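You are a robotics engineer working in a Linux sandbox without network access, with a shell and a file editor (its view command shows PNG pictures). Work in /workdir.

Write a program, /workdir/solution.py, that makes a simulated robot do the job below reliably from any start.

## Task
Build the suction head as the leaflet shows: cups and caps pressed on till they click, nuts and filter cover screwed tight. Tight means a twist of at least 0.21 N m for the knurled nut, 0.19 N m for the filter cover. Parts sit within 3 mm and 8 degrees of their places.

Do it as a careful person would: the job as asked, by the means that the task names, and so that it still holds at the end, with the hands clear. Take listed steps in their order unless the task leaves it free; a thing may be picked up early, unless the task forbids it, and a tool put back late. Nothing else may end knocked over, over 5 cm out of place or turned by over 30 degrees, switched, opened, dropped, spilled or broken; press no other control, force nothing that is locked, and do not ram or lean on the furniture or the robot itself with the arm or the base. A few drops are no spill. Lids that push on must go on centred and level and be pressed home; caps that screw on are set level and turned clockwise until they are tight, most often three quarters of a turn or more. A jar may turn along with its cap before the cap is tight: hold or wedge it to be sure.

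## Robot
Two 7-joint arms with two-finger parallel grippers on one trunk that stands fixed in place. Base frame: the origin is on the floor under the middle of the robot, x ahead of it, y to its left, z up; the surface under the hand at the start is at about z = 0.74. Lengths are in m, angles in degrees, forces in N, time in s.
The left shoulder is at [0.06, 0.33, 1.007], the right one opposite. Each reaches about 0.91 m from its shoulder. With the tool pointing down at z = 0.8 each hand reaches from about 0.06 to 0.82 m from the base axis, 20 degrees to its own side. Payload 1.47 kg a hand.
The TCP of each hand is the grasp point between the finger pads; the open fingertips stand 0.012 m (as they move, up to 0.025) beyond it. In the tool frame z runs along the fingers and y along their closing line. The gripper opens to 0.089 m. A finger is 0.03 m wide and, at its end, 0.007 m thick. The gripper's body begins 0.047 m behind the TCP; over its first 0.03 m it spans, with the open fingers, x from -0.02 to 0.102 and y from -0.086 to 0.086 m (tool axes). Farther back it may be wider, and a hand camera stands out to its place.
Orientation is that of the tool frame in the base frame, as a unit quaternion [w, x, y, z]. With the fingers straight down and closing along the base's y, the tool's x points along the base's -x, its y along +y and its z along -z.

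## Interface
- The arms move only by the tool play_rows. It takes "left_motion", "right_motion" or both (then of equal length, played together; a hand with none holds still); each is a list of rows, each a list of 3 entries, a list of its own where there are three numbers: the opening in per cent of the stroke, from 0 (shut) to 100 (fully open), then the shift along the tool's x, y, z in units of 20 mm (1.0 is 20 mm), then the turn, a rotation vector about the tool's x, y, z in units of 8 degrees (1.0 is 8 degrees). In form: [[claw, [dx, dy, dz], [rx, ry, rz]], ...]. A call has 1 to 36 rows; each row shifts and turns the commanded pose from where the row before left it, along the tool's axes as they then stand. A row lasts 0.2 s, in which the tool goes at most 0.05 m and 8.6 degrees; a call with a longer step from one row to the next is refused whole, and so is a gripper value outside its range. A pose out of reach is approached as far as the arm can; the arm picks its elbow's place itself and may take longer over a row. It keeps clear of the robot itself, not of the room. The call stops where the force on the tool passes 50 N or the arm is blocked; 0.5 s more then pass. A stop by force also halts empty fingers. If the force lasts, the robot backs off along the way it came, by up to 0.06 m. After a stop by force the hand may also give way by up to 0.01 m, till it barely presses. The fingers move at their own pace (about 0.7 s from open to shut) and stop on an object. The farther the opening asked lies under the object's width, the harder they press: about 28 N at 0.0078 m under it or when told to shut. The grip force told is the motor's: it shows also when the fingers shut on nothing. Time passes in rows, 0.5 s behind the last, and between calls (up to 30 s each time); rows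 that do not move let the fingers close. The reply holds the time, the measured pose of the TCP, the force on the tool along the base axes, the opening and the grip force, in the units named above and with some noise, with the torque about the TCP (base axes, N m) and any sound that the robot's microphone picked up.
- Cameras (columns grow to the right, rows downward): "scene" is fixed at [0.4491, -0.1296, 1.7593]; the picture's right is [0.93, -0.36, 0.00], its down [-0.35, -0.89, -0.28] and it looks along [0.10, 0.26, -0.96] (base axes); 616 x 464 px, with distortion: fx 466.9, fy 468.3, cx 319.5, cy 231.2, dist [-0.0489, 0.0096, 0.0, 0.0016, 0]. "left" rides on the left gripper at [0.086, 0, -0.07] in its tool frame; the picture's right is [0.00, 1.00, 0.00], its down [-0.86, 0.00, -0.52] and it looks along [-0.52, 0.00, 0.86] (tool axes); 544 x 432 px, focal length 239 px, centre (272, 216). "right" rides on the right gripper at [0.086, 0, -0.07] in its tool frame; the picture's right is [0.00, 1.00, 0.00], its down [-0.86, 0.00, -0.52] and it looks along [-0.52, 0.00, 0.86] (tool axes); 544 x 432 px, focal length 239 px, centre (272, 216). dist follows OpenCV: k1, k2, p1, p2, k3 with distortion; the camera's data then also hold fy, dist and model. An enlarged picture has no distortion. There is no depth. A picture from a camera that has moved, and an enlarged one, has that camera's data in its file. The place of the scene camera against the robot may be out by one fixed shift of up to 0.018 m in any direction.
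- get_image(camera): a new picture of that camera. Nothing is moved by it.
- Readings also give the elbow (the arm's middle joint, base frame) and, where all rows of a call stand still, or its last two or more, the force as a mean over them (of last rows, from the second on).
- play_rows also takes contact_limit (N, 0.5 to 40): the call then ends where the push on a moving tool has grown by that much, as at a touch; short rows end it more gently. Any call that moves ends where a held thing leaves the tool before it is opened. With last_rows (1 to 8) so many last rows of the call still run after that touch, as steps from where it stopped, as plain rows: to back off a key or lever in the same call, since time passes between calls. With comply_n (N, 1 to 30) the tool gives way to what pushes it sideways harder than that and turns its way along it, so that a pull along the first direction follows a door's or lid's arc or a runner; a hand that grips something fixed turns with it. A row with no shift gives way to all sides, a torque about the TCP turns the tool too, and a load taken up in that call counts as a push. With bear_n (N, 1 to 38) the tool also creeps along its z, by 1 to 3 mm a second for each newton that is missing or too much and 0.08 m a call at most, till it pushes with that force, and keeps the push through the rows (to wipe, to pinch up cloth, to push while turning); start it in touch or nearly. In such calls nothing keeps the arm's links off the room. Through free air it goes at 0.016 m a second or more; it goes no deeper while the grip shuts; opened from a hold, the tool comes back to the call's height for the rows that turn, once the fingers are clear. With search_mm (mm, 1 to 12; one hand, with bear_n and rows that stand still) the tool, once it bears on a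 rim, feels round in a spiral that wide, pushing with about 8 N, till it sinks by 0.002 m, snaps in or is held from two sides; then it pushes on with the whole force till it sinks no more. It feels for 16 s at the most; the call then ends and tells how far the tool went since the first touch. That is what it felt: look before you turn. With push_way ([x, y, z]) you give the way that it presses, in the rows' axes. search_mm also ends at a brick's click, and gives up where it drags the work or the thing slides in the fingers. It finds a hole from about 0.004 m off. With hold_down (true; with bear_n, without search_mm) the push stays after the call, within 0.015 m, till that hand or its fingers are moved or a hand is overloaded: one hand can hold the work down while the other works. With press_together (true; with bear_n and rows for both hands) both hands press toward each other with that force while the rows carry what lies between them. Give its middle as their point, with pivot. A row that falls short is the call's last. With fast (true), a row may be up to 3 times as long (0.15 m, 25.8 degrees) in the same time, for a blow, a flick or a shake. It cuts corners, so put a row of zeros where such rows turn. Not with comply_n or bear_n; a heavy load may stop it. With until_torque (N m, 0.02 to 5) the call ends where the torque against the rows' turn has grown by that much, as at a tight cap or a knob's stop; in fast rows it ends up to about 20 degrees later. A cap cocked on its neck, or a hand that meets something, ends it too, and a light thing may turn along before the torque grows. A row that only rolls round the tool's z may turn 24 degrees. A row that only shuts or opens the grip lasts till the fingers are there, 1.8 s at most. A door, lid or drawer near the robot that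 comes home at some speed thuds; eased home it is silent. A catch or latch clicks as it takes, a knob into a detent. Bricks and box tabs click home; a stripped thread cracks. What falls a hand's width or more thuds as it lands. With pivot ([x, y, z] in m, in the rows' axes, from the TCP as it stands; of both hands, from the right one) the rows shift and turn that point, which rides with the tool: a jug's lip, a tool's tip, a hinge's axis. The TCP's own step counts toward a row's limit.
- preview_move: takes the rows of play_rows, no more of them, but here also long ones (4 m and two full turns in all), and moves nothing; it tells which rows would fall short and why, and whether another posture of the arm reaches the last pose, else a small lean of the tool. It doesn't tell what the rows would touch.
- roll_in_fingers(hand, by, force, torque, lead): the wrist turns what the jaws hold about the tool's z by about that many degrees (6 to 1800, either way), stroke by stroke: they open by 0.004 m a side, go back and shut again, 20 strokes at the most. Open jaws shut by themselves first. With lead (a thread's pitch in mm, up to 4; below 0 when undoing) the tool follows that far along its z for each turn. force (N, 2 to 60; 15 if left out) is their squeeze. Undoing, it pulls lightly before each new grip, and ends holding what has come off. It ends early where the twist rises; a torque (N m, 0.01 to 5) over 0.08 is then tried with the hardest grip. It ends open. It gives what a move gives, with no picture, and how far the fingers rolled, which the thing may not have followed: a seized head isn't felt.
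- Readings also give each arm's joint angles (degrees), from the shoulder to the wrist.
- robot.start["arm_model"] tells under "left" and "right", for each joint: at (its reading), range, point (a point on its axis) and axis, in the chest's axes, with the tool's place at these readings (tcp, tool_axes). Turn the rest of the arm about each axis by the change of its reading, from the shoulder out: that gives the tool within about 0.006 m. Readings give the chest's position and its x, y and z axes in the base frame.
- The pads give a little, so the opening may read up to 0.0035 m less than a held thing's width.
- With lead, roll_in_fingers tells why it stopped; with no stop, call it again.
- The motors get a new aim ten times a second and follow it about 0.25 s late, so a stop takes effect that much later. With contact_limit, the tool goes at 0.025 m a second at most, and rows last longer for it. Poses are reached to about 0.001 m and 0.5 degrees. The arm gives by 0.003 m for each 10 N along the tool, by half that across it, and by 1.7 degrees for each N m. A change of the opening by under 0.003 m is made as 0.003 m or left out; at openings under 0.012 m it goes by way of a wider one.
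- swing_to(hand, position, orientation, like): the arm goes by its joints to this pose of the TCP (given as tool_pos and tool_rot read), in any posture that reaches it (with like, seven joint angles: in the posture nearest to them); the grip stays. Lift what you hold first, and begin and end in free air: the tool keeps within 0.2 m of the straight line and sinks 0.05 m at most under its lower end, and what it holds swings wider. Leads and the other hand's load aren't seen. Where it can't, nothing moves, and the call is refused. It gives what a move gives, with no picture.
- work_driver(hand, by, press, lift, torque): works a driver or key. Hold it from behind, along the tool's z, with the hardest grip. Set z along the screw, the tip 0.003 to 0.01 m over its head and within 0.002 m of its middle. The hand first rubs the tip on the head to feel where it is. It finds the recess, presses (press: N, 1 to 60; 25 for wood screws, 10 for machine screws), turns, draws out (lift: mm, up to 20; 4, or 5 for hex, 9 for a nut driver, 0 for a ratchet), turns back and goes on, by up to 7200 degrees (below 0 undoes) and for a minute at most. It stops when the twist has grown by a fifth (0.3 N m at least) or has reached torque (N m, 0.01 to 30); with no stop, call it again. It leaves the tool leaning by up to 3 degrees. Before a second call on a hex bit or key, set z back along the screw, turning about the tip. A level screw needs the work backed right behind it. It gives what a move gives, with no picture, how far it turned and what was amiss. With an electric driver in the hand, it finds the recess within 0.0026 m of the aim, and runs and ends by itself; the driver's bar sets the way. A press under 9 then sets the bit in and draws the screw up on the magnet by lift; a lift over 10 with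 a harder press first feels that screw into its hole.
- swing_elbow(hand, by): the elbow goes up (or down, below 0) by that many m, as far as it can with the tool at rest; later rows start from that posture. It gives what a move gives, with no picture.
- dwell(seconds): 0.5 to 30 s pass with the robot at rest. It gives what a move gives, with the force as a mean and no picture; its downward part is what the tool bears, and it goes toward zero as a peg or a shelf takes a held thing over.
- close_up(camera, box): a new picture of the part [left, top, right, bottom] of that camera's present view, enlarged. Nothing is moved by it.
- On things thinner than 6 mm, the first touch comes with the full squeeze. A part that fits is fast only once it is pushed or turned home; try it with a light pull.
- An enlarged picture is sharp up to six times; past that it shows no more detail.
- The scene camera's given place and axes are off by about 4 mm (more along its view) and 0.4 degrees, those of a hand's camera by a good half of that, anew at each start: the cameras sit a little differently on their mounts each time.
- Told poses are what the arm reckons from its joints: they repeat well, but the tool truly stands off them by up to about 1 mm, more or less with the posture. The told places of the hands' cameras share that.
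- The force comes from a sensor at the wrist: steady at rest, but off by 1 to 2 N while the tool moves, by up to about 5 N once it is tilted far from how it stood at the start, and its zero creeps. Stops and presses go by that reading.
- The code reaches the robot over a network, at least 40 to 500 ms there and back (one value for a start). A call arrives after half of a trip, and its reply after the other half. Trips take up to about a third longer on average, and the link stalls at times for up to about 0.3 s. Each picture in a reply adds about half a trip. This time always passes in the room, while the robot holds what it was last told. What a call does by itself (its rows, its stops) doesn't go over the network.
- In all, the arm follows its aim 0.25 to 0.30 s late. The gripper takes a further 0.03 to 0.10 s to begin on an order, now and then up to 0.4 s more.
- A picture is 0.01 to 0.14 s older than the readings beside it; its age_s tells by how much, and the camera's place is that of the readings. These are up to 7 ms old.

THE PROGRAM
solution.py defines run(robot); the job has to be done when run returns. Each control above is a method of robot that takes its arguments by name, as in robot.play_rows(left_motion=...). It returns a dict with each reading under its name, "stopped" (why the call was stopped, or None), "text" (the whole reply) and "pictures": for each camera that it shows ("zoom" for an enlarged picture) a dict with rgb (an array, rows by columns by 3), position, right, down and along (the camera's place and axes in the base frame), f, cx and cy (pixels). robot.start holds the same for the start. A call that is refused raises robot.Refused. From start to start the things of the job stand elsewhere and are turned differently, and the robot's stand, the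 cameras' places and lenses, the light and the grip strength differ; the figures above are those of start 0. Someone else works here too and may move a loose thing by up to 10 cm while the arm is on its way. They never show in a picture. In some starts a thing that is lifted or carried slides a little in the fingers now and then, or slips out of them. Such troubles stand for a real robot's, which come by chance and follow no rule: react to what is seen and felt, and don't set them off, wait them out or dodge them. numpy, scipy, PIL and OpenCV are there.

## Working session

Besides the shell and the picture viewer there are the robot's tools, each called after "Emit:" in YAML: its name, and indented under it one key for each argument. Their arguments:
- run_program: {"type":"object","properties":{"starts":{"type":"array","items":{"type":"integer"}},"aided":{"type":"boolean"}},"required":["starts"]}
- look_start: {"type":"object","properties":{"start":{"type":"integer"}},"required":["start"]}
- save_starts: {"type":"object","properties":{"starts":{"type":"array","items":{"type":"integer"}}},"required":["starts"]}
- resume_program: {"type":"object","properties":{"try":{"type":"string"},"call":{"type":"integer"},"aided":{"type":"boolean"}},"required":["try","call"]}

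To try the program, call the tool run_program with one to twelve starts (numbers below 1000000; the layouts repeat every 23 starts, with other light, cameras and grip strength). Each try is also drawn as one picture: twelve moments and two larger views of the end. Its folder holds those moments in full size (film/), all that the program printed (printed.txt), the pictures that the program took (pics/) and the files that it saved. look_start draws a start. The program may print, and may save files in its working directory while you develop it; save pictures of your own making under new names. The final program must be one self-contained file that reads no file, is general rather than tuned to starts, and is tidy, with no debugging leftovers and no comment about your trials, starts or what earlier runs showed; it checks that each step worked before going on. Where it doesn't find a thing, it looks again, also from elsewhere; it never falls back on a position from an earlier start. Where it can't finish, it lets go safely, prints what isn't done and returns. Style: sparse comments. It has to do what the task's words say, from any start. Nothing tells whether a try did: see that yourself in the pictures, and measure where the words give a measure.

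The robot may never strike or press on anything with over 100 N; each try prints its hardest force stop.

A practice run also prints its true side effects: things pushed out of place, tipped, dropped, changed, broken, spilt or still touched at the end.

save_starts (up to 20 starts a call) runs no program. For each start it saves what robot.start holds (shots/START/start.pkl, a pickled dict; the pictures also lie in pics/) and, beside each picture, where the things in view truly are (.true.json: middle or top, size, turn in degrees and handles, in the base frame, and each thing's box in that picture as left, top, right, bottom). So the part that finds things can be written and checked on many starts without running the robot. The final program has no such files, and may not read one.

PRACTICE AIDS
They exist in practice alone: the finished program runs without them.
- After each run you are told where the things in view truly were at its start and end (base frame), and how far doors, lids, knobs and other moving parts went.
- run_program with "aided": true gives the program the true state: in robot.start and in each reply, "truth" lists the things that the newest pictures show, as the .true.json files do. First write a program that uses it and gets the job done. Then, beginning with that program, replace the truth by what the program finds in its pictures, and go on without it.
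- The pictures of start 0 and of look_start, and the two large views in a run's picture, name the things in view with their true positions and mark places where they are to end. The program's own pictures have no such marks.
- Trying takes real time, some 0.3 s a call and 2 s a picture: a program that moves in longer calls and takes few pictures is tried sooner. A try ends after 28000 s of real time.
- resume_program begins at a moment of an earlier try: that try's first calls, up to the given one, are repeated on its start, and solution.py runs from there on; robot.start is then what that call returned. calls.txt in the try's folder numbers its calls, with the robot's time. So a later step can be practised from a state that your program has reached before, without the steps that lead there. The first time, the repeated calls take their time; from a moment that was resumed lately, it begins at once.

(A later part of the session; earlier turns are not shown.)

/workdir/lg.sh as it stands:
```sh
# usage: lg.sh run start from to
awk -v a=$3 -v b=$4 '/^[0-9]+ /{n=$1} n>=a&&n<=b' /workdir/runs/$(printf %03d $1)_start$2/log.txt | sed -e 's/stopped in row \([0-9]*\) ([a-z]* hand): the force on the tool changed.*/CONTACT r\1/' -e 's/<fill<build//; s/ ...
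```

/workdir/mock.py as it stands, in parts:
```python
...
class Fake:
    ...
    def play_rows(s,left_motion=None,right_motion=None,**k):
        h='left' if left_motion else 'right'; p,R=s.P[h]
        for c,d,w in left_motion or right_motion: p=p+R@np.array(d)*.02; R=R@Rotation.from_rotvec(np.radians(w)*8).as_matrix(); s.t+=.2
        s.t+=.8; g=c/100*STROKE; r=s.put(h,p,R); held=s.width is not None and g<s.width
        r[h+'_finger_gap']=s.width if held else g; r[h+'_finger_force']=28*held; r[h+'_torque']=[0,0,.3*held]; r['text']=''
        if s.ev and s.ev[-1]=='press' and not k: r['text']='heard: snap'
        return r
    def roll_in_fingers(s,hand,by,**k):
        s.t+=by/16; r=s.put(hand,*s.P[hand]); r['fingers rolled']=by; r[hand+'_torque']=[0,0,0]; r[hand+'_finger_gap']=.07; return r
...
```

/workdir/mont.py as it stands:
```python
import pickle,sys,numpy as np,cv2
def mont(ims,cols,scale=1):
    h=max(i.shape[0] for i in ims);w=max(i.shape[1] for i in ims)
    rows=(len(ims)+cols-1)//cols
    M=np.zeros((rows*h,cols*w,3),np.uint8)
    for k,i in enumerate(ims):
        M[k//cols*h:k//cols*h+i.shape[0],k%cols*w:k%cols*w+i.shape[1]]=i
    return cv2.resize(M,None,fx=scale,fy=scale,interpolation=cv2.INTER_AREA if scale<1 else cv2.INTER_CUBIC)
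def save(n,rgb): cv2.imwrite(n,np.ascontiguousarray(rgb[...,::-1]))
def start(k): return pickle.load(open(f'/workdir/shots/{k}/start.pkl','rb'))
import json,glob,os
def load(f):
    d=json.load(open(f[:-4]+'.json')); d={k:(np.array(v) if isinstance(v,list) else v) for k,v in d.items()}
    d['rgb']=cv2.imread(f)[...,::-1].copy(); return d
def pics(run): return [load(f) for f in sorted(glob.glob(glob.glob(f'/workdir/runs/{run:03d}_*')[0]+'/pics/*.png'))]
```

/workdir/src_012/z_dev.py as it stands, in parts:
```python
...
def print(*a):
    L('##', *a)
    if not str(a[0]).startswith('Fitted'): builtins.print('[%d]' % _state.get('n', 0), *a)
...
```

```bash
cd /workdir && grep -h "roll<" runs/013_start10[4-9]/log.txt | sed -e 's/.*Tz/Tz/' | cut -c1-330 | head -40; echo; grep -h -A16 "roll<" runs/013_start104/log.txt | grep -E "twist|turned|roll" | cut -c1-140 | sed -e 's/play<//' | head -60
```

```text
Tz 0.0 g 0.0422 0.1 [-21, 35, 35, 100, -26, 53, -166] ['fingers rolled: 1090.0', 'strokes: 7']
Tz 0.0 g 0.0422 0.1 [-22, 35, 36, 100, -25, 52, -167] ['fingers rolled: 900.0', 'strokes: 6']
Tz 0.0 g 0.0426 0.1 [1, 30, 8, 101, -5, 49, -29] ['fingers rolled: 183.0', 'strokes: 4', 'stopped: the twist at the wrist rose to the torque asked for']
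Tz 0.0 g 0.041 0.1 [-29, 24, 41, 117, -22, 46, -175] ['fingers rolled: 1100.0', 'strokes: 7']
Tz 0.01 g 0.041 0.1 [-31, 25, 43, 117, -23, 46, -176] ['fingers rolled: 900.0', 'strokes: 6']
Tz 0.01 g 0.041 0.0 [-19, 22, 30, 118, -15, 44, -118] ['fingers rolled: 133.0', 'strokes: 3', 'stopped: the twist at the wrist rose to the torque asked for']
Tz -0.01 g 0.0619 0.0 [50, 42, -27, 85, 21, 58, 168] ['fingers rolled: 1140.0', 'strokes: 7']
Tz -0.02 g 0.0619 0.0 [41, 39, -14, 86, 11, 56, 109] ['fingers rolled: 133.0', 'strokes: 3', 'stopped: the twist at the wrist rose to the torque asked for']
Tz 0.01 g 0.0422 0.0 [-2, 42, 33, 87, -26, 59, -163] ['fingers rolled: 920.0', 'strokes: 6']
Tz 0.01 g 0.0422 0.2 [-6, 44, 37, 87, -29, 59, -161] ['fingers rolled: 900.0', 'strokes: 6']
Tz 0.01 g 0.0425 0.1 [1, 41, 28, 88, -22, 57, -114] ['fingers rolled: 309.0', 'strokes: 4', 'stopped: the twist at the wrist rose to the torque asked for']
Tz 0.0 g 0.0415 0.0 [53, 48, -20, 72, 18, 63, 162] ['fingers rolled: 1030.0', 'strokes: 7']
Tz 0.0 g 0.0425 0.0 [53, 48, -20, 74, 17, 61, 162] ['fingers rolled: 900.0', 'strokes: 6']
Tz 0.0 g 0.0411 0.0 [34, 46, 10, 73, -8, 60, 16] ['fingers rolled: 253.0', 'strokes: 4', 'stopped: the twist at the wrist rose to the torque asked for']
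Tz 0.02 g 0.042 0.0 [-12, 40, 38, 92, -29, 57, -164] ['fingers rolled: 1100.0', 'strokes: 7']
Tz 0.01 g 0.0415 0.1 [-12, 41, 38, 92, -29, 57, -165] ['fingers rolled: 900.0', 'strokes: 6']
Tz 0.01 g 0.0424 0.1 [12, 35, 8, 93, -5, 53, -12] ['fingers rolled: 183.0', 'strokes: 4', 'stopped: the twist at the wrist rose to the torque asked for']
Tz 0.01 g 0.0415 0.1 [-16, 30, 40, 109, -24, 50, -174] ['fingers rolled: 1110.0', 'strokes: 7']
Tz 0.0 g 0.0415 0.1 [-17, 30, 41, 110, -25, 50, -174] ['fingers rolled: 900.0', 'strokes: 6']
Tz 0.0 g 0.0413 0.0 [-7, 27, 30, 110, -18, 48, -116] ['fingers rolled: 134.0', 'strokes: 3', 'stopped: the twist at the wrist rose to the torque asked for']
Tz 0.01 g 0.041 0.1 [-6, 44, 38, 87, -30, 59, -160] ['fingers rolled: 1100.0', 'strokes: 7']
Tz 0.01 g 0.041 0.0 [-7, 44, 38, 88, -30, 58, -161] ['fingers rolled: 900.0', 'strokes: 6']
Tz 0.0 g 0.041 0.0 [0, 41, 28, 88, -22, 56, -110] ['fingers rolled: 132.0', 'strokes: 3', 'stopped: the twist at the wrist rose to the torque asked for']
Tz 0.0 g 0.041 0.0 [-8, 32, 37, 106, -24, 50, -169] ['fingers rolled: 930.0', 'strokes: 6']
Tz 0.0 g 0.041 0.0 [-12, 34, 42, 105, -27, 52, -168] ['fingers rolled: 900.0', 'strokes: 6']
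Tz -0.01 g 0.041 0.1 [-2, 30, 30, 105, -19, 50, -108] ['fingers rolled: 309.0', 'strokes: 4', 'stopped: the twist at the wrist rose to the torque asked for']
Tz -0.02 g 0.0417 0.1 [-12, 41, 38, 93, -29, 57, -165] ['fingers rolled: 1100.0', 'strokes: 7']
Tz 0.0 g 0.0412 0.1 [-13, 41, 39, 93, -29, 56, -165] ['fingers rolled: 900.0', 'strokes: 6']
Tz 0.0 g 0.0412 0.1 [-4, 37, 27, 94, -20, 54, -107] ['fingers rolled: 132.0', 'strokes: 3', 'stopped: the twist at the wrist rose to the torque asked for']
Tz 0.0 g 0.0412 0.2 [-6, 26, 28, 111, -17, 47, -148] ['fingers rolled: 900.0', 'strokes: 6']
Tz 0.01 g 0.0412 0.0 [-16, 29, 39, 111, -24, 48, -174] ['fingers rolled: 930.0', 'strokes: 6']
Tz 0.0 g 0.0412 0.0 [-7, 26, 29, 111, -17, 46, -117] ['fingers rolled: 309.0', 'strokes: 4', 'stopped: the twist at the wrist rose to the torque asked for']
Tz 0.0 g 0.0416 0.0 [8, 57, 32, 60, -29, 70, -163] ['fingers rolled: 1100.0', 'strokes: 7']
Tz -0.01 g 0.0423 0.0 [8, 56, 31, 62, -28, 68, -154] ['fingers rolled: 890.0', 'strokes: 6']
Tz 0.0 g 0.0413 0.1 [22, 52, 4, 63, -4, 64, -7] ['fingers rolled: 192.0', 'strokes: 4', 'stopped: the twist at the wrist rose to the torque asked for']
Tz -0.02 g 0.0413 0.1 [48, 50, -22, 69, 19, 63, 165] ['fingers rolled: 1040.0', 'strokes: 7']
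Tz -0.02 g 0.0413 0.1 [48, 50, -22, 70, 18, 63, 166] ['fingers rolled: 900.0', 'strokes: 6']
Tz -0.02 g 0.0413 0.1 [27, 48, 10, 71, -9, 60, 2] ['fingers rolled: 223.0', 'strokes: 4', 'stopped: the twist at the wrist rose to the torque asked for']

104 t232 l roll<screw<fit<fill [0.6341 0.2442 0.8273] F [0.2, 0.1, 0.1] Tz 0.0 g 0.0422 0.1 [-21, 35, 35, 100, -26, 53, -166] ['fingers roll
105 t291 l roll<screw<fit<fill [0.6345 0.2446 0.8273] F [0.4, 0.3, 0.0] Tz 0.0 g 0.0422 0.1 [-22, 35, 36, 100, -25, 52, -167] ['fingers roll
106 t324 l roll<screw<fit<fill [0.6341 0.2447 0.8266] F [0.2, 0.3, 0.5] Tz 0.0 g 0.0426 0.1 [1, 30, 8, 101, -5, 49, -29] ['fingers rolled: 1
107 t325 l move<twist<screw [0.6341 0.2447 0.8266] F [0.3, 0.3, 0.4] Tz 0.0 g 0.0426 0.0  
108 t327 l grip<twist<screw [0.6341 0.2447 0.8266] F [-0.7, 0.6, 1.0] Tz 0.04 g 0.0274 28.2  
109 t328 l move<twist<screw [0.6341 0.2447 0.8266] F [0.3, 0.0, 0.4] Tz 0.24 g 0.027 27.7  
110 t329 l move<twist<screw [0.6341 0.2447 0.8266] F [-0.2, 0.4, 0.8] Tz 0.22 g 0.027 28.4  
111 t330 l move<twist<screw [0.6341 0.2447 0.8266] F [1.2, -0.2, 0.7] Tz 0.15 g 0.0274 27.9  
112 t331 l move<twist<screw [0.6341 0.2447 0.8266] F [-0.4, 0.0, 0.8] Tz 0.24 g 0.0274 28.4  
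113 t332 l move<twist<screw [0.6341 0.2447 0.8266] F [-0.7, 0.2, 1.0] Tz 0.15 g 0.0274 27.5  
114 t333 l move<twist<screw [0.6341 0.2447 0.8266] F [0.4, -0.3, 0.6] Tz 0.2 g 0.0274 27.9  
115 t334 l move<twist<screw [0.6341 0.2447 0.8266] F [-0.8, -0.1, 1.0] Tz 0.17 g 0.0274 27.8  
116 t335 l move<twist<screw [0.6341 0.2447 0.8266] F [-0.9, 0.0, 1.4] Tz 0.26 g 0.0274 27.9  
117 t336 l move<twist<screw [0.6341 0.2447 0.8266] F [1.5, 0.0, 0.5] Tz 0.14 g 0.0274 27.8  
118 t337 l move<twist<screw [0.6341 0.2448 0.8266] F [-0.3, 0.0, 0.6] Tz 0.27 g 0.0274 27.6  
  turned 2173 torque 0.270
138 t426 l roll<screw<fit<fill [0.5664 0.2446 0.8263] F [0.2, 0.2, 0.2] Tz 0.0 g 0.041 0.1 [-29, 24, 41, 117, -22, 46, -175] ['fingers rolle
139 t486 l roll<screw<fit<fill [0.5657 0.2448 0.8242] F [-0.1, 0.4, 0.3] Tz 0.01 g 0.041 0.1 [-31, 25, 43, 117, -23, 46, -176] ['fingers rol
140 t510 l roll<screw<fit<fill [0.5654 0.2444 0.8238] F [-0.3, 0.2, 0.3] Tz 0.01 g 0.041 0.0 [-19, 22, 30, 118, -15, 44, -118] ['fingers rol
141 t511 l move<twist<screw [0.5653 0.2444 0.8238] F [-0.2, 0.1, 0.2] Tz 0.0 g 0.041 0.1  
142 t512 l grip<twist<screw [0.5654 0.2444 0.8238] F [0.6, -0.4, 0.0] Tz -0.02 g 0.0274 28.2  
143 t513 l move<twist<screw [0.5654 0.2444 0.8238] F [1.5, -0.6, 0.2] Tz 0.19 g 0.027 28.3  
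144 t514 l move<twist<screw [0.5654 0.2444 0.8238] F [0.6, -0.3, 0.2] Tz 0.14 g 0.027 27.6  
145 t515 l move<twist<screw [0.5655 0.2444 0.8238] F [0.7, -0.8, 0.0] Tz 0.25 g 0.0274 27.9  
146 t516 l move<twist<screw [0.5655 0.2444 0.8238] F [-1.3, 0.8, 1.5] Tz 0.2 g 0.0274 27.1  
147 t517 l move<twist<screw [0.5655 0.2445 0.8238] F [-0.3, -0.5, 0.6] Tz 0.11 g 0.0274 27.8  
148 t518 l move<twist<screw [0.5655 0.2445 0.8238] F [-0.4, -0.3, 0.2] Tz 0.26 g 0.0274 27.8  
149 t519 l move<twist<screw [0.5655 0.2445 0.8238] F [-1.5, 0.7, 1.6] Tz 0.26 g 0.0274 27.5  
150 t520 l move<twist<screw [0.5654 0.2444 0.8237] F [1.2, -0.4, 0.2] Tz 0.16 g 0.0274 27.9  
151 t522 l move<twist<screw [0.5654 0.2444 0.8237] F [1.2, -0.7, 0.1] Tz 0.32 g 0.0274 27.9  
  turned 2133 torque 0.320
554 t1188 r roll<screw<fit<fill [ 0.6    -0.0153  0.8264] F [0.2, -0.6, -0.7] Tz -0.01 g 0.0619 0.0 [50, 42, -27, 85, 21, 58, 168] ['fingers
555 t1212 r roll<screw<fit<fill [ 0.6001 -0.0159  0.8253] F [0.1, -0.7, -0.3] Tz -0.02 g 0.0619 0.0 [41, 39, -14, 86, 11, 56, 109] ['fingers
556 t1213 r move<twist<screw [ 0.6001 -0.0159  0.8252] F [0.3, -0.7, -0.5] Tz -0.02 g 0.0619 0.1  
557 t1215 r grip<twist<screw [ 0.6001 -0.0159  0.8253] F [-0.1, -0.2, -0.4] Tz -0.02 g 0.0422 27.4  
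558 t1216 r move<twist<screw [ 0.6001 -0.0159  0.8253] F [0.3, -1.0, -0.3] Tz 0.33 g 0.0422 27.8  
  turned 1273 torque 0.350
```

```bash
cd /workdir && cat rep.py; ls runs | tail -20; cat runs/013_start104/printed.txt; ls runs/013_start104
```

```text
from mont import *
exec(open('/workdir/src/a_head.py').read()+open('/workdir/src/b_vision.py').read())
np.set_printoptions(precision=4,suppress=True,linewidth=170)
KN={k.name:k for k in KINDS}
class Run:
    def __init__(s,run,st):
        s.d=f'/workdir/runs/{run:03d}_start{st}'; s.R=pickle.load(open(s.d+'/rec.pkl','rb')); s.files=sorted(glob.glob(s.d+'/pics/*.png'))
        s.cam={}; s.plate={}
        for h,(m,w,p) in s.R['cams'].items():
            c=Camera(); c.mount=m; c.wood=w; c.slack=.0015; s.cam[h]=c; s.plate[h]=Plate(*p)
        s.meta={r[1]:r for r in s.R['rec'] if r[0]=='view'}; s.leaflet=Leaflet(s.R['leaflet'])
        s.notes=[r for r in s.R['rec'] if r[0]!='view']
    def view(s,n):
        _,_,h,tool,gap=s.meta[n]; v=View(load(s.files[n]),s.cam[h],tool,gap); v.side=h; return v
def draw(v,parts,im=None,col=(255,0,255)):
    im=v.picture['rgb'].copy() if im is None else im
    for p in parts:
        cv2.polylines(im,[cv2.convexHull(np.rint(v.project(p.points())*16).astype(np.int32))],True,col,1,cv2.LINE_AA,4)
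    return im
def crop(v,im,P,r=90,k=1.5):
    u,w=v.project(P); return cv2.resize(cv2.getRectSubPix(im,(2*r,2*r),(float(u),float(w))),None,fx=k,fy=k)
007_start0
009_start0
009_start23
009_start46
009_start69
010_start0
011_start1
011_start6
012_start100
012_start101
012_start102
012_start103
013_start104
013_start105
013_start106
013_start107
013_start108
013_start109
013_start110
013_start111
[450] Setback: the suction cup slipped out of the fingers.
[460] The suction cup is not where it was; looking again.
[484] Setback: no clear way leads there.
[563] The suction head is built.
calls.txt
film
film.png
log.txt
pics
printed.txt
rec.pkl
solution.py
```

```bash
cd /workdir && cp solution.py sol_013.py && cp -r src src_013 && cat > solution.py <<'EOF'
def run(robot):
    def rows(claw, deg, n=1, still=0):
        return robot.play_rows(left_motion=[[claw,[0,0,0],[0,0,deg/8/n]]]*n+[[claw,[0,0,0],[0,0,0]]]*still)
    T=lambda r:'%.2f'%r['left_torque'][2]
    r=rows(0,0); print('grip',T(r),r['left_finger_gap'],r['left_finger_force'])
    for i in range(14):
        r=rows(0,0.3); print(i,T(r),[T(robot.dwell(seconds=s)) for s in (0.5,0.5,2)],r['left_finger_gap'])
    r=rows(47,0)
    for t in (0.26,0.30,0.34):
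        r=robot.roll_in_fingers(hand='left',by=120,torque=t,lead=1.0,force=15)
        print(t,[l for l in r['text'].splitlines() if not l.startswith(('left','right','chest'))])
EOF
```

```text
(no output)
```

Emit:
resume_program:
  try: "013_start104"
  call: 106

```text
start 104: the program ran to its end; ended at 451 s after 61 calls; force stops 0; side effects: none; picture: runs/014_start104/film.png
truly, at the start (base frame, m): spacer ring middle [0.619, 0.506, 0.746], turned 155.0 degrees; spacer ring middle [0.852, 0.36, 0.746], turned -74.0 degrees; spacer ring middle [0.76, 0.144, 0.746], turned -84.0 degrees; spacer ring middle [0.612, 0.307, 0.746], turned 46.0 degrees; stop bar middle [0.774, -0.012, 0.748], turned -38.0 degrees; air filter middle [0.796, -0.091, 0.757], turned -164.0 degrees; suction cup middle [0.602, -0.224, 0.757], turned -115.0 degrees; suction cup middle [0.79, -0.213, 0.757], turned 155.0 degrees; suction cup middle [0.688, -0.054, 0.757], turned -158.0 degrees; suction cup middle [0.466, -0.166, 0.757], turned -160.0 degrees; blanking cap middle [0.492, -0.114, 0.748], turned -7.0 degrees; knurled nut middle [0.37, 0.298, 0.748], turned 94.0 degrees; blanking cap middle [0.523, 0.224, 0.748], turned -177.0 degrees; knurled nut middle [0.728, 0.254, 0.748], turned -62.0 degrees; filter cover middle [0.49, 0.011, 0.766], turned 31.0 degrees
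truly, at the end (base frame, m): spacer ring middle [0.619, 0.506, 0.746], turned 155.0 degrees; spacer ring middle [0.852, 0.36, 0.746], turned -74.0 degrees; spacer ring middle [0.76, 0.144, 0.746], turned -84.0 degrees; spacer ring middle [0.612, 0.307, 0.746], turned 46.0 degrees; stop bar middle [0.6, 0.245, 0.786], turned -90.0 degrees; air filter middle [0.796, -0.091, 0.757], turned -164.0 degrees; suction cup middle [0.602, -0.224, 0.757], turned -115.0 degrees; suction cup middle [0.79, -0.213, 0.757], turned 155.0 degrees; suction cup middle [0.688, -0.054, 0.757], turned -158.0 degrees; suction cup middle [0.466, -0.166, 0.757], turned -160.0 degrees; blanking cap middle [0.492, -0.114, 0.748], turned -7.0 degrees; knurled nut middle [0.37, 0.298, 0.748], turned 94.0 degrees; blanking cap middle [0.523, 0.224, 0.748], turned -177.0 degrees; knurled nut middle [0.634, 0.245, 0.802], turned -90.0 degrees; filter cover middle [0.49, 0.011, 0.766], turned 31.0 degrees; suction head leaflet middle [0.955, 0.045, 0.873], turned -96.0 degrees
grip -0.05 0.0274 27.5
0 0.13 ['0.09', '0.12', '0.05'] 0.027
1 -0.08 ['-0.04', '0.07', '-0.01'] 0.027
2 0.19 ['0.09', '0.04', '0.08'] 0.027
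3 0.02 ['0.09', '-0.03', '-0.03'] 0.027
4 0.23 ['0.16', '0.04', '-0.01'] 0.0274
5 0.21 ['0.10', '0.12', '0.07'] 0.0274
6 0.11 ['0.10', '0.13', '0.00'] 0.0274
7 0.14 ['0.08', '0.07', '0.06'] 0.0274
8 0.21 ['0.09', '0.09', '0.15'] 0.0274
9 0.23 ['0.14', '0.11', '-0.02'] 0.0274
10 0.14 ['0.08', '0.05', '0.02'] 0.0274
11 0.23 ['0.16', '0.01', '0.00'] 0.0274
12 0.16 ['0.07', '0.06', '0.14'] 0.0274
13 0.16 ['0.06', '0.16', '0.14'] 0.0274
0.26 ['time_s: 429.2', 'fingers rolled: 1.0', 'strokes: 2', 'stopped: the twist at the wrist rose to the torque asked for']
0.3 ['time_s: 439.4', 'fingers rolled: 120.0', 'strokes: 2']
0.34 ['time_s: 451.1', 'fingers rolled: 1.0', 'strokes: 2', 'stopped: the twist at the wrist rose to the torque asked for']
```

```bash
cd /workdir && cat > solution.py <<'EOF'
import numpy as np
def run(robot):
    def rows(claw, deg, n=1, still=0, **k):
        return robot.play_rows(left_motion=[[claw,[0,0,0],[0,0,deg/8/n]]]*n+[[claw,[0,0,0],[0,0,0]]]*still, **k)
    T=lambda r:'%.2f'%r['left_torque'][2]
    def nut(r=None):
        r=r or robot.get_image(camera='left')
        return [t for t in r.get('truth',[]) if 'nut' in str(t.get('name',t)) and '0.63' in str(t)]
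    print(nut())
    r=rows(0,0); print('grip',T(r),r['left_finger_gap'],r['left_finger_force'], r['left_joint angles'], nut(r))
    r=rows(0,10,4); print(T(r), nut(r)); print(nut())
    print(r['text'])
EOF
```

```text
(no output)
```

Emit:
resume_program:
  try: "013_start104"
  call: 105
  aided: true

```text
start 104: the program ran to its end; ended at 296 s after 4 calls; force stops 0; side effects: sh nut1 is still touched; picture: runs/015_start104/film.png
truly, at the start (base frame, m): spacer ring middle [0.619, 0.506, 0.746], turned 155.0 degrees; spacer ring middle [0.852, 0.36, 0.746], turned -74.0 degrees; spacer ring middle [0.76, 0.144, 0.746], turned -84.0 degrees; spacer ring middle [0.612, 0.307, 0.746], turned 46.0 degrees; stop bar middle [0.774, -0.012, 0.748], turned -38.0 degrees; air filter middle [0.796, -0.091, 0.757], turned -164.0 degrees; suction cup middle [0.602, -0.224, 0.757], turned -115.0 degrees; suction cup middle [0.79, -0.213, 0.757], turned 155.0 degrees; suction cup middle [0.688, -0.054, 0.757], turned -158.0 degrees; suction cup middle [0.466, -0.166, 0.757], turned -160.0 degrees; blanking cap middle [0.492, -0.114, 0.748], turned -7.0 degrees; knurled nut middle [0.37, 0.298, 0.748], turned 94.0 degrees; blanking cap middle [0.523, 0.224, 0.748], turned -177.0 degrees; knurled nut middle [0.728, 0.254, 0.748], turned -62.0 degrees; filter cover middle [0.49, 0.011, 0.766], turned 31.0 degrees
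truly, at the end (base frame, m): spacer ring middle [0.619, 0.506, 0.746], turned 155.0 degrees; spacer ring middle [0.852, 0.36, 0.746], turned -74.0 degrees; spacer ring middle [0.612, 0.307, 0.746], turned 46.0 degrees; stop bar middle [0.6, 0.245, 0.786], turned -90.0 degrees; air filter middle [0.796, -0.091, 0.757], turned -164.0 degrees; suction cup middle [0.602, -0.224, 0.757], turned -115.0 degrees; suction cup middle [0.79, -0.213, 0.757], turned 155.0 degrees; suction cup middle [0.688, -0.054, 0.757], turned -158.0 degrees; suction cup middle [0.466, -0.166, 0.757], turned -160.0 degrees; blanking cap middle [0.492, -0.114, 0.748], turned -7.0 degrees; blanking cap middle [0.523, 0.224, 0.748], turned -177.0 degrees; knurled nut middle [0.634, 0.245, 0.803], turned 97.0 degrees; filter cover middle [0.49, 0.011, 0.766], turned 31.0 degrees; suction head leaflet middle [0.955, 0.045, 0.873], turned -96.0 degrees
[{'name': 'knurled nut', 'centre': [0.634, 0.245, 0.803], 'size': [0.028, 0.028, 0.017], 'yaw': 107.0, 'tilt': 0, 'foot_top_z': [0.794, 0.811]}]
grip -0.01 0.0281 28.5 [-22.0, 35.1, 35.8, 99.9, -24.7, 52.2, -166.7] [{'name': 'knurled nut', 'centre': [0.634, 0.245, 0.803], 'size': [0.028, 0.028, 0.017], 'yaw': 107.0, 'tilt': 0, 'foot_top_z': [0.794, 0.811]}]
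0.01 [{'name': 'knurled nut', 'centre': [0.634, 0.245, 0.803], 'size': [0.028, 0.028, 0.017], 'yaw': 97.0, 'tilt': 0, 'foot_top_z': [0.794, 0.811]}]
[{'name': 'knurled nut', 'centre': [0.634, 0.245, 0.803], 'size': [0.028, 0.028, 0.017], 'yaw': 97.0, 'tilt': 0, 'foot_top_z': [0.794, 0.811]}]
time_s: 295.0
left_tool_pos: [0.6345, 0.2447, 0.8274]
left_tool_rot: [0.007, 0.179, 0.984, -0.004]
left_ft_force: [0.2, 0.0, -0.1]
left_torque: [0.03, 0.03, 0.01]
left_finger_gap: 0.0281
left_finger_force: 27.6
left_joint angles: [-23.4, 35.8, 37.7, 99.7, -26.1, 52.7, -175.8]
left_elbow: [0.261, 0.3819, 1.22]
right_tool_pos: [0.2998, -0.6002, 1.0198]
right_tool_rot: [-0.001, 1.0, 0.001, 0.001]
right_ft_force: [0.4, 0.0, 0.4]
right_torque: [0.0, 0.05, 0.0]
right_finger_gap: 0.0361
right_finger_force: 0.1
right_joint angles: [-48.5, -22.6, 0.0, 130.4, 0.1, 72.2, -48.6]
right_elbow: [0.017, -0.2821, 1.298]
left joints allow a turn about the tool's z of: [10.0, -360.0]
chest position: [-0.0, -0.0001, 1.0069]
chest axes: [[1.0, 0.0, 0.0], [0.0, 1.0, 0.0], [0.0, 0.0, 1.0]]
```

```bash
cd /workdir && cat > solution.py <<'EOF'
import numpy as np
def run(robot):
    def rows(claw, deg, n=1, still=0, dz=0, **k):
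        return robot.play_rows(left_motion=[[claw,[0,0,dz/0.02/n],[0,0,deg/8/n]]]*n+[[claw,[0,0,0],[0,0,0]]]*still, **k)
    T=lambda r:'%.2f'%r['left_torque'][2]
    def nut(r):
        return [t['yaw'] for t in r.get('truth',[]) if 'nut' in t['name'] and abs(t['centre'][0]-0.634)<0.005]
    robot.get_image(camera='left')
    r=rows(47,-240,12)
    r=rows(0,0); print('grip',T(r),nut(r))
    r=rows(0,150,15,dz=0.0004); print(T(r),nut(r))
    out=[]
    for i in range(30):
        r=rows(0,3,3); out.append('%s/%s'%(T(r),nut(r)[0]))
    print(' '.join(out))
    r=rows(47,0); print(nut(r))
    r=rows(47,-120,6)
    r=rows(0,0); print('grip',T(r),nut(r))
    for k in range(3):
        r=rows(0,15,5); print('15 deg', T(r),nut(r), r['left_finger_gap'])
    r=rows(47,0); print(nut(r))
EOF
```

```text
(no output)
```

Emit:
resume_program:
  try: "013_start104"
  call: 105
  aided: true

```text
start 104: the program ran to its end; ended at 356 s after 41 calls; force stops 0; side effects: none; picture: runs/016_start104/film.png
truly, at the start (base frame, m): spacer ring middle [0.619, 0.506, 0.746], turned 155.0 degrees; spacer ring middle [0.852, 0.36, 0.746], turned -74.0 degrees; spacer ring middle [0.76, 0.144, 0.746], turned -84.0 degrees; spacer ring middle [0.612, 0.307, 0.746], turned 46.0 degrees; stop bar middle [0.774, -0.012, 0.748], turned -38.0 degrees; air filter middle [0.796, -0.091, 0.757], turned -164.0 degrees; suction cup middle [0.602, -0.224, 0.757], turned -115.0 degrees; suction cup middle [0.79, -0.213, 0.757], turned 155.0 degrees; suction cup middle [0.688, -0.054, 0.757], turned -158.0 degrees; suction cup middle [0.466, -0.166, 0.757], turned -160.0 degrees; blanking cap middle [0.492, -0.114, 0.748], turned -7.0 degrees; knurled nut middle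 [0.37, 0.298, 0.748], turned 94.0 degrees; blanking cap middle [0.523, 0.224, 0.748], turned -177.0 degrees; knurled nut middle [0.728, 0.254, 0.748], turned -62.0 degrees; filter cover middle [0.49, 0.011, 0.766], turned 31.0 degrees
truly, at the end (base frame, m): spacer ring middle [0.619, 0.506, 0.746], turned 155.0 degrees; spacer ring middle [0.852, 0.36, 0.746], turned -74.0 degrees; spacer ring middle [0.612, 0.307, 0.746], turned 46.0 degrees; stop bar middle [0.6, 0.245, 0.786], turned -90.0 degrees; air filter middle [0.796, -0.091, 0.757], turned -164.0 degrees; suction cup middle [0.602, -0.224, 0.757], turned -115.0 degrees; suction cup middle [0.79, -0.213, 0.757], turned 155.0 degrees; suction cup middle [0.688, -0.054, 0.757], turned -158.0 degrees; suction cup middle [0.466, -0.166, 0.757], turned -160.0 degrees; blanking cap middle [0.492, -0.114, 0.748], turned -7.0 degrees; blanking cap middle [0.523, 0.224, 0.748], turned -177.0 degrees; knurled nut middle [0.634, 0.245, 0.802], turned -91.0 degrees; filter cover middle [0.49, 0.011, 0.766], turned 31.0 degrees; suction head leaflet middle [0.955, 0.045, 0.873], turned -96.0 degrees
grip -0.01 [107.0]
-0.03 [-44.0]
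0.02/-46.0 0.05/-49.0 0.03/-52.0 0.06/-55.0 0.05/-58.0 0.06/-61.0 0.11/-64.0 0.07/-67.0 0.16/-70.0 0.18/-73.0 0.23/-75.0 0.20/-76.0 0.19/-76.0 0.11/-76.0 0.12/-76.0 0.09/-76.0 0.21/-77.0 0.22/-79.0 0.29/-81.0 0.21/-83.0 0.24/-85.0 0.12/-88.0 0.34/-88.0 0.22/-89.0 0.23/-89.0 0.12/-89.0 0.22/-89.0 0.16/-90.0 0.10/-90.0 0.02/-90.0
[-90.0]
grip -0.02 [-90.0]
15 deg 0.21 [-90.0] 0.0281
15 deg 0.02 [-90.0] 0.0277
15 deg 0.28 [-91.0] 0.0277
[-91.0]
```

```bash
cd /workdir && cat > solution.py <<'EOF'
import numpy as np
def run(robot):
    def rows(claw, deg, n=1, still=0, dz=0, **k):
        return robot.play_rows(right_motion=[[claw,[0,0,dz/0.02/n],[0,0,deg/8/n]]]*n+[[claw,[0,0,0],[0,0,0]]]*still, **k)
    T=lambda r:'%.2f'%r['right_torque'][2]
    def nut(r):
        return [(t['yaw']) for t in r.get('truth',[]) if 'cover' in t['name']]
    H=lambda r:''.join(l for l in r['text'].splitlines() if 'heard' in l)
    r=robot.get_image(camera='right'); print(nut(r))
    r=rows(70,-240,12)
    r=rows(0,0); print('grip',T(r),nut(r), r['right_finger_gap'])
    r=rows(0,80,10,dz=0.0004); print(T(r),nut(r))
    out=[]
    for i in range(40):
        r=rows(0,3,3); out.append('%s/%s%s'%(T(r),nut(r)[0],H(r)))
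    print(' '.join(out))
    r=rows(70,0); print(nut(r))
    r=rows(70,-120,6)
    r=rows(0,0); print('grip',T(r),nut(r))
    for k in range(3):
        r=rows(0,15,5); print('15 deg', T(r),nut(r), r['right_finger_gap'],H(r))
    r=rows(70,0); print(nut(r))
EOF
```

```text
(no output)
```

Emit:
resume_program:
  try: "013_start104"
  call: 554
  aided: true

```text
start 104: the program ran to its end; ended at 1287 s after 51 calls; force stops 0; side effects: none; picture: runs/017_start104/film.png
truly, at the start (base frame, m): spacer ring middle [0.619, 0.506, 0.746], turned 155.0 degrees; spacer ring middle [0.852, 0.36, 0.746], turned -74.0 degrees; spacer ring middle [0.76, 0.144, 0.746], turned -84.0 degrees; spacer ring middle [0.612, 0.307, 0.746], turned 46.0 degrees; stop bar middle [0.774, -0.012, 0.748], turned -38.0 degrees; air filter middle [0.796, -0.091, 0.757], turned -164.0 degrees; suction cup middle [0.602, -0.224, 0.757], turned -115.0 degrees; suction cup middle [0.79, -0.213, 0.757], turned 155.0 degrees; suction cup middle [0.688, -0.054, 0.757], turned -158.0 degrees; suction cup middle [0.466, -0.166, 0.757], turned -160.0 degrees; blanking cap middle [0.492, -0.114, 0.748], turned -7.0 degrees; knurled nut middle [0.37, 0.298, 0.748], turned 94.0 degrees; blanking cap middle [0.523, 0.224, 0.748], turned -177.0 degrees; knurled nut middle [0.728, 0.254, 0.748], turned -62.0 degrees; filter cover middle [0.49, 0.011, 0.766], turned 31.0 degrees
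truly, at the end (base frame, m): spacer ring middle [0.571, 0.065, 0.789], turned 156.0 degrees; spacer ring middle [0.63, 0.065, 0.789], turned -66.0 degrees; spacer ring middle [0.63, 0.184, 0.789], turned 52.0 degrees; stop bar middle [0.6, 0.245, 0.786], turned -90.0 degrees; air filter middle [0.601, -0.015, 0.804], turned -164.0 degrees; suction cup middle [0.63, 0.065, 0.814], turned -110.0 degrees; suction cup middle [0.603, -0.242, 0.757], turned 138.0 degrees; suction cup middle [0.63, 0.185, 0.814], turned -159.0 degrees; suction cup middle [0.57, 0.185, 0.814], turned -157.0 degrees; blanking cap middle [0.63, 0.125, 0.797], turned 160.0 degrees; knurled nut middle [0.566, 0.245, 0.802], turned 115.0 degrees; blanking cap middle [0.57, 0.125, 0.798], turned 77.0 degrees; knurled nut middle [0.634, 0.245, 0.802], turned -87.0 degrees; filter cover middle [0.6, -0.015, 0.805], turned 39.0 degrees; suction head leaflet middle [0.955, 0.045, 0.873], turned -96.0 degrees
[39.0]
grip -0.01 [39.0] 0.0
-0.01 [39.0]
-0.01/39.0 -0.02/39.0 -0.01/39.0 -0.02/39.0 -0.01/39.0 0.00/39.0 -0.01/39.0 -0.01/39.0 -0.01/39.0 -0.02/39.0 -0.01/39.0 -0.01/39.0 -0.01/39.0 -0.01/39.0 0.00/39.0 -0.02/39.0 -0.02/39.0 -0.02/39.0 -0.02/39.0 -0.02/39.0 -0.02/39.0 -0.02/39.0 -0.01/39.0 -0.02/39.0 -0.02/39.0 -0.02/39.0 -0.02/39.0 -0.03/39.0 -0.02/39.0 -0.02/39.0 -0.03/39.0 -0.02/39.0 -0.03/39.0 -0.01/39.0 -0.02/39.0 -0.02/39.0 -0.01/39.0 -0.02/39.0 -0.02/39.0 -0.02/39.0
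[39.0]
grip -0.02 [39.0]
15 deg -0.01 [39.0] 0.0 
15 deg -0.01 [39.0] 0.0 
15 deg -0.01 [39.0] 0.0 
[39.0]
```

```bash
cd /workdir && tail -22 runs/013_start104/calls.txt | cut -c1-150; grep -c REFUSED runs/013_start104/log.txt; grep -n "heard" runs/013_start104/log.txt | cut -c1-230; python -c "
from PIL import Image; im=Image.open('runs/013_start104/film.png'); print(im.size)"; ls runs/013_start104/film
```

```text
536 1102.5 s play_rows
537 1103.5 s play_rows
538 1107.5 s play_rows
539 1109.5 s play_rows
540 1111.0 s play_rows
541 1112.3 s play_rows
542 1113.8 s swing_to
543 1115.1 s dwell
544 1115.4 s close_up
545 1116.6 s play_rows
546 1120.6 s play_rows
547 1122.1 s play_rows
548 1187.5 s roll_in_fingers
549 1212.2 s roll_in_fingers
550 1213.2 s play_rows
551 1215.2 s play_rows
552 1216.2 s play_rows
553 1217.4 s play_rows
554 1218.9 s play_rows
555 1220.2 s dwell
556 1220.5 s close_up
557 1224.8 s swing_to
6
227:193 t592 l play<move<push_home<press [0.6305 0.1247 0.8179] F [-6.8, 2.9, 14.1] Tz 0.02 g 0.0167 28.1  ['heard: snap']
306:258 t696 l play<move<push_home<press [0.5697 0.1245 0.8151] F [-2.7, 1.7, 10.0] Tz 0.01 g 0.0163 27.9  ['heard: snap']
445:371 t857 l play<move<push_home<press [0.6299 0.1846 0.8244] F [-3.1, -0.2, 16.2] Tz 0.01 g 0.0315 28.4  ['heard: snap']
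482:402 t899 l play<move<push_home<press [0.5714 0.1852 0.8223] F [-2.6, 1.5, 17.0] Tz 0.02 g 0.0315 27.8  ['heard: snap']
516:430 t938 r play<move<push_home<press [0.6318 0.0655 0.8276] F [-3.1, -3.4, 15.9] Tz -0.1 g 0.0323 26.2  ['heard: snap']
537:446 t963 r play<move<retreat<travel [ 0.6013 -0.2436  0.9793] F [0.4, -0.4, -0.3] Tz 0.0 g 0.0255 0.1  ['heard: thud, thud', 'stopped in row 9 (right hand): the held thing left the tool; the commanded pose is now the measured 
538:447 t964 r play<grip<regain<fit [ 0.6014 -0.2432  0.9796] F [0.8, -0.6, 0.0] Tz -0.01 g 0.0437 0.0  ['heard: thud']
619:513 t1059 l play<move<push_home<press [0.5719 0.063  0.8289] F [1.3, 0.6, 16.8] Tz -0.05 g 0.0331 27.0  ['heard: snap']
(1280, 1000)
00_0s.png
01_23s.png
02_46s.png
03_88s.png
04_115s.png
05_144s.png
06_291s.png
07_426s.png
08_571s.png
09_784s.png
10_968s.png
11_1225s.png
```

View /workdir/runs/013_start104/film.png

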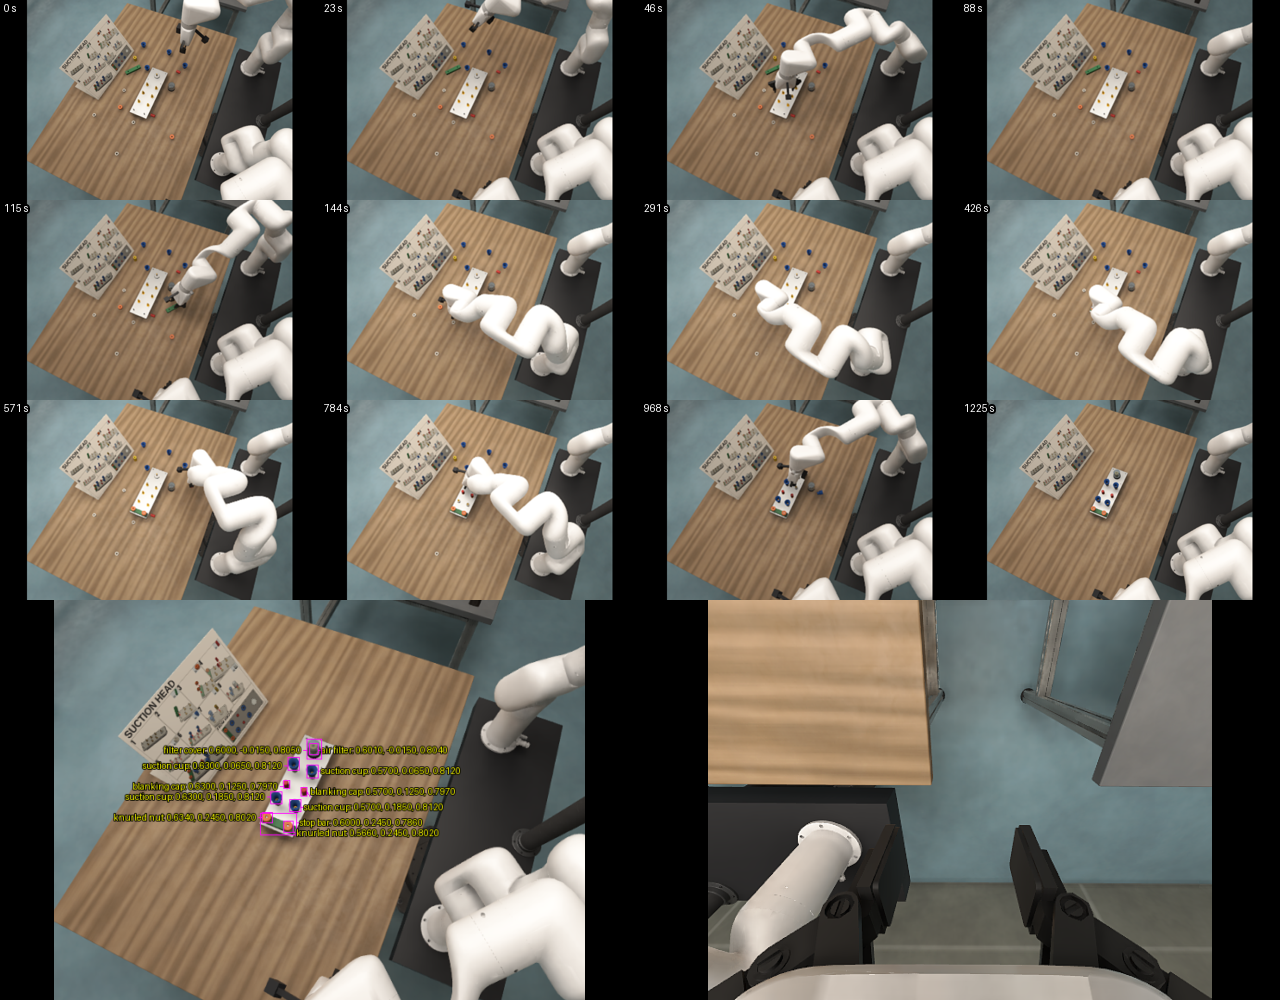

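Emit:
resume_program:
  try: "013_start104"
  call: 548
  aided: true

```text
start 104: the program ran to its end; ended at 1130 s after 51 calls; force stops 0; side effects: none; picture: runs/018_start104/film.png
truly, at the start (base frame, m): spacer ring middle [0.619, 0.506, 0.746], turned 155.0 degrees; spacer ring middle [0.852, 0.36, 0.746], turned -74.0 degrees; spacer ring middle [0.76, 0.144, 0.746], turned -84.0 degrees; spacer ring middle [0.612, 0.307, 0.746], turned 46.0 degrees; stop bar middle [0.774, -0.012, 0.748], turned -38.0 degrees; air filter middle [0.796, -0.091, 0.757], turned -164.0 degrees; suction cup middle [0.602, -0.224, 0.757], turned -115.0 degrees; suction cup middle [0.79, -0.213, 0.757], turned 155.0 degrees; suction cup middle [0.688, -0.054, 0.757], turned -158.0 degrees; suction cup middle [0.466, -0.166, 0.757], turned -160.0 degrees; blanking cap middle [0.492, -0.114, 0.748], turned -7.0 degrees; knurled nut middle [0.37, 0.298, 0.748], turned 94.0 degrees; blanking cap middle [0.523, 0.224, 0.748], turned -177.0 degrees; knurled nut middle [0.728, 0.254, 0.748], turned -62.0 degrees; filter cover middle [0.49, 0.011, 0.766], turned 31.0 degrees
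truly, at the end (base frame, m): spacer ring middle [0.57, 0.065, 0.789], turned 167.0 degrees; spacer ring middle [0.631, 0.065, 0.789], turned -64.0 degrees; spacer ring middle [0.631, 0.185, 0.789], turned 46.0 degrees; stop bar middle [0.6, 0.245, 0.786], turned -90.0 degrees; air filter middle [0.601, -0.015, 0.804], turned -164.0 degrees; suction cup middle [0.63, 0.065, 0.812], turned -110.0 degrees; suction cup middle [0.603, -0.242, 0.757], turned 140.0 degrees; suction cup middle [0.63, 0.185, 0.814], turned -158.0 degrees; suction cup middle [0.57, 0.185, 0.814], turned -158.0 degrees; blanking cap middle [0.63, 0.125, 0.798], turned 169.0 degrees; knurled nut middle [0.494, 0.221, 0.748], turned -32.0 degrees; blanking cap middle [0.525, 0.225, 0.748], turned -87.0 degrees; knurled nut middle [0.634, 0.245, 0.802], turned -87.0 degrees; filter cover middle [0.6, -0.015, 0.805], turned 31.0 degrees; suction head leaflet middle [0.955, 0.045, 0.873], turned -96.0 degrees
[46.0]
grip -0.05 [46.0] 0.041
0.52 [31.0]
0.75/31.0 0.56/31.0 0.55/31.0 0.49/31.0 0.45/31.0 0.35/31.0 0.31/31.0 0.18/31.0 0.28/31.0 0.51/31.0 0.74/31.0 0.54/31.0 0.52/31.0 0.49/31.0 0.45/31.0 0.37/31.0 0.30/31.0 0.19/31.0 0.27/31.0 0.54/31.0 0.66/31.0 0.60/31.0 0.51/31.0 0.46/31.0 0.39/31.0 0.34/31.0 0.27/31.0 0.22/31.0 0.19/31.0 0.59/31.0 0.68/31.0 0.61/31.0 0.51/31.0 0.42/31.0 0.40/31.0 0.32/31.0 0.27/31.0 0.19/31.0 0.21/31.0 0.53/31.0
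[31.0]
grip 0.00 [31.0]
15 deg 0.40 [31.0] 0.0422 
15 deg 0.53 [31.0] 0.0403 
15 deg 0.39 [31.0] 0.0422 
[31.0]
```

```bash
cd /workdir && grep -h REFUSED runs/013_start1*/log.txt | cut -d' ' -f2- | cut -c1-260 | sort | uniq -c | sort -rn | head; grep -c REFUSED runs/013_start1*/log.txt; sh lg.sh 13 104 432 448 230 | grep -v "look<.*F \["; sh lg.sh 13 104 472 492 230 | grep -v "look<.*F \["; for s in 104 105 106 107 108 109 110 111; do grep "grip<take" runs/013_start$s/log.txt | head -4 | tail -1 | sed 's/.*Tz//' ; done
```

```text
     15 swing_to REFUSED it found no way there; nothing moved
runs/013_start104/log.txt:6
runs/013_start105/log.txt:0
runs/013_start106/log.txt:3
runs/013_start107/log.txt:0
runs/013_start108/log.txt:0
runs/013_start109/log.txt:0
runs/013_start110/log.txt:6
runs/013_start111/log.txt:0
432 t940 r grip<let_go<press [0.6307 0.0649 0.8273] F [0.3, -0.1, -0.5] Tz -0.01 g 0.0437 0.1 
433 t942 r move<lift<let_go [0.6303 0.0647 0.8868] F [0.7, 0.0, -0.6] Tz 0.0 g 0.0437 0.0 
435 r look<is_on pic 59
 share suction cup 1.00
## Fitted: suction cup.
 plan ('right', 'cup [ 0.7902 -0.2131 0.757 ] up1.0 d0.8', array([ 0.7892, -0.2131, 0.7754]), 'toolz', array([ 0.1 , -0. , -0.99]), 'cost 1.7') True 0.1s
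436 t945 r grip<approach [0.6304 0.0648 0.8875] F [0.4, -0.2, -0.4] Tz -0.01 g 0.0889 0.1 
437 t946 r swing<travel<approach [ 0.7891 -0.2134 0.8363] F [1.1, -0.6, 0.2] Tz 0.01 g 0.0889 0.2 [10, 64, -1, 41, 0, 69, 9] 
439 r look<approach pic 60
 seen in 60 cup [ 0.7903 -0.2135 0.757 ] up1.0 d0.2 missing []
 plan ('right', 'cup [ 0.7903 -0.2135 0.757 ] up1.0 d0.2', array([ 0.7893, -0.2135, 0.7754]), 'toolz', array([ 0.1 , -0. , -0.99]), 'cost 1.2') True 0.1s
440 t950 r move<go<take [ 0.7895 -0.2133 0.8181] F [0.7, -0.3, -0.2] Tz -0.01 g 0.0456 0.1 
441 t951 r grip<take [ 0.7895 -0.2133 0.8181] F [0.5, -0.2, 0.1] Tz -0.01 g 0.0456 0.0 
442 t954 r move<feel<take [ 0.789 -0.2136 0.7757] F [0.7, -0.2, 0.4] Tz 0.01 g 0.0456 0.0 
443 t956 r grip<take [ 0.7892 -0.2135 0.7765] F [0.2, -0.2, 2.9] Tz 0.0 g 0.0281 5.1 
444 t958 r move<lift<take [ 0.7897 -0.2131 0.8351] F [0.6, -0.6, -0.3] Tz 0.0 g 0.0281 5.5 
445 t960 r move<retreat<travel [ 0.7882 -0.2136 0.8952] F [0.9, 0.1, 0.1] Tz -0.01 g 0.0281 5.0 
446 t963 r move<retreat<travel [ 0.6013 -0.2436 0.9793] F [0.4, -0.4, -0.3] Tz 0.0 g 0.0255 0.1 ['heard: thud, thud', 'stopped in row 9 (right hand): the held thing left the tool; the commanded pose is now the measured one']
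447 t964 r grip<regain<fit [ 0.6014 -0.2432 0.9796] F [0.8, -0.6, 0.0] Tz -0.01 g 0.0437 0.0 ['heard: thud']
448 t967 r swing<travel<regain<fit [0.5697 0.0636 0.8915] F [0.4, -0.2, -0.2] Tz -0.01 g 0.0437 0.1 [38, 34, 1, 83, -5, 58, 41] 
472 t1008 l move<go<travel [0.4147 0.0165 0.8687] F [0.5, 0.0, 0.1] Tz 0.03 g 0.0285 5.2 
473 swing_to REFUSED it found no way there; nothing moved
474 t1009 l move<go<travel [0.415 0.0165 0.8882] F [0.6, 0.5, -0.4] Tz 0.03 g 0.0285 5.3 
475 swing_to REFUSED it found no way there; nothing moved
476 t1010 l move<go<travel [0.4145 0.0164 0.9183] F [0.7, 0.2, -0.1] Tz 0.04 g 0.0285 4.7 
477 swing_to REFUSED it found no way there; nothing moved
478 t1012 l move<go<travel [0.4144 0.0166 0.9486] F [1.0, 0.2, 0.0] Tz 0.06 g 0.0285 4.7 
479 swing_to REFUSED it found no way there; nothing moved
480 t1014 l move<go<travel [0.4145 0.0165 0.9884] F [0.7, 0.2, -0.1] Tz 0.04 g 0.0285 4.3 
481 swing_to REFUSED it found no way there; nothing moved
482 t1015 l move<retreat<travel [0.4146 0.0165 0.9883] F [0.6, 0.1, 0.2] Tz 0.04 g 0.0285 4.4 
483 t1016 l move<retreat<travel [0.4146 0.0165 0.9883] F [0.8, 0.2, 0.1] Tz 0.04 g 0.0285 4.7 
484 swing_to REFUSED it found no way there; nothing moved
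## Setback: no clear way leads there.
485 t1022 l swing<travel<put_down<recover [ 0.3687 -0.0632 0.8284] F [0.4, 0.2, 0.1] Tz 0.06 g 0.0285 4.9 [72, 49, -2, 79, -37, 99, 145] 
486 t1023 l move<go<put_down [ 0.3696 -0.0628 0.7784] F [0.6, 0.5, 0.4] Tz 0.07 g 0.0285 5.0 
487 t1025 l move<feel<put_down [ 0.3693 -0.0627 0.7733] F [1.1, 0.7, 0.5] Tz 0.1 g 0.0285 5.4 ['CONTACT r5
488 t1027 l move<feel<put_down [ 0.3689 -0.0631 0.7731] F [0.7, 0.4, 0.2] Tz 0.09 g 0.0285 5.0 ['CONTACT r3
489 t1028 l grip<let_go<put_down [ 0.369 -0.063 0.7732] F [0.6, 0.3, 0.3] Tz 0.07 g 0.0456 0.1 
490 t1029 l move<lift<let_go [ 0.3691 -0.0625 0.8327] F [0.7, 0.4, 0.2] Tz 0.08 g 0.0456 0.1 
 plan ('left', 'cup [ 0.3751 -0.05 0.757 ] up1.0 d10.0', array([ 0.3751, -0.05 , 0.774 ]), 'toolz', array([ 0., 0., -1.]), 'cost 0.2') True 0.1s
491 t1031 l grip<approach [ 0.369 -0.0629 0.833 ] F [0.9, 0.6, 0.2] Tz 0.08 g 0.0889 0.1 
492 t1032 l move<go<travel [ 0.3689 -0.0629 0.8526] F [0.6, 0.4, 0.4] Tz 0.07 g 0.0889 0.0 
 0.0 g 0.0239 27.5  
 0.01 g 0.0279 27.9  
 0.0 g 0.0281 28.3  
 0.01 g 0.0277 27.9  
 0.01 g 0.0241 27.7  
 0.01 g 0.0241 28.1  
 -0.01 g 0.0365 0.1  
 0.0 g 0.0275 27.5  
```

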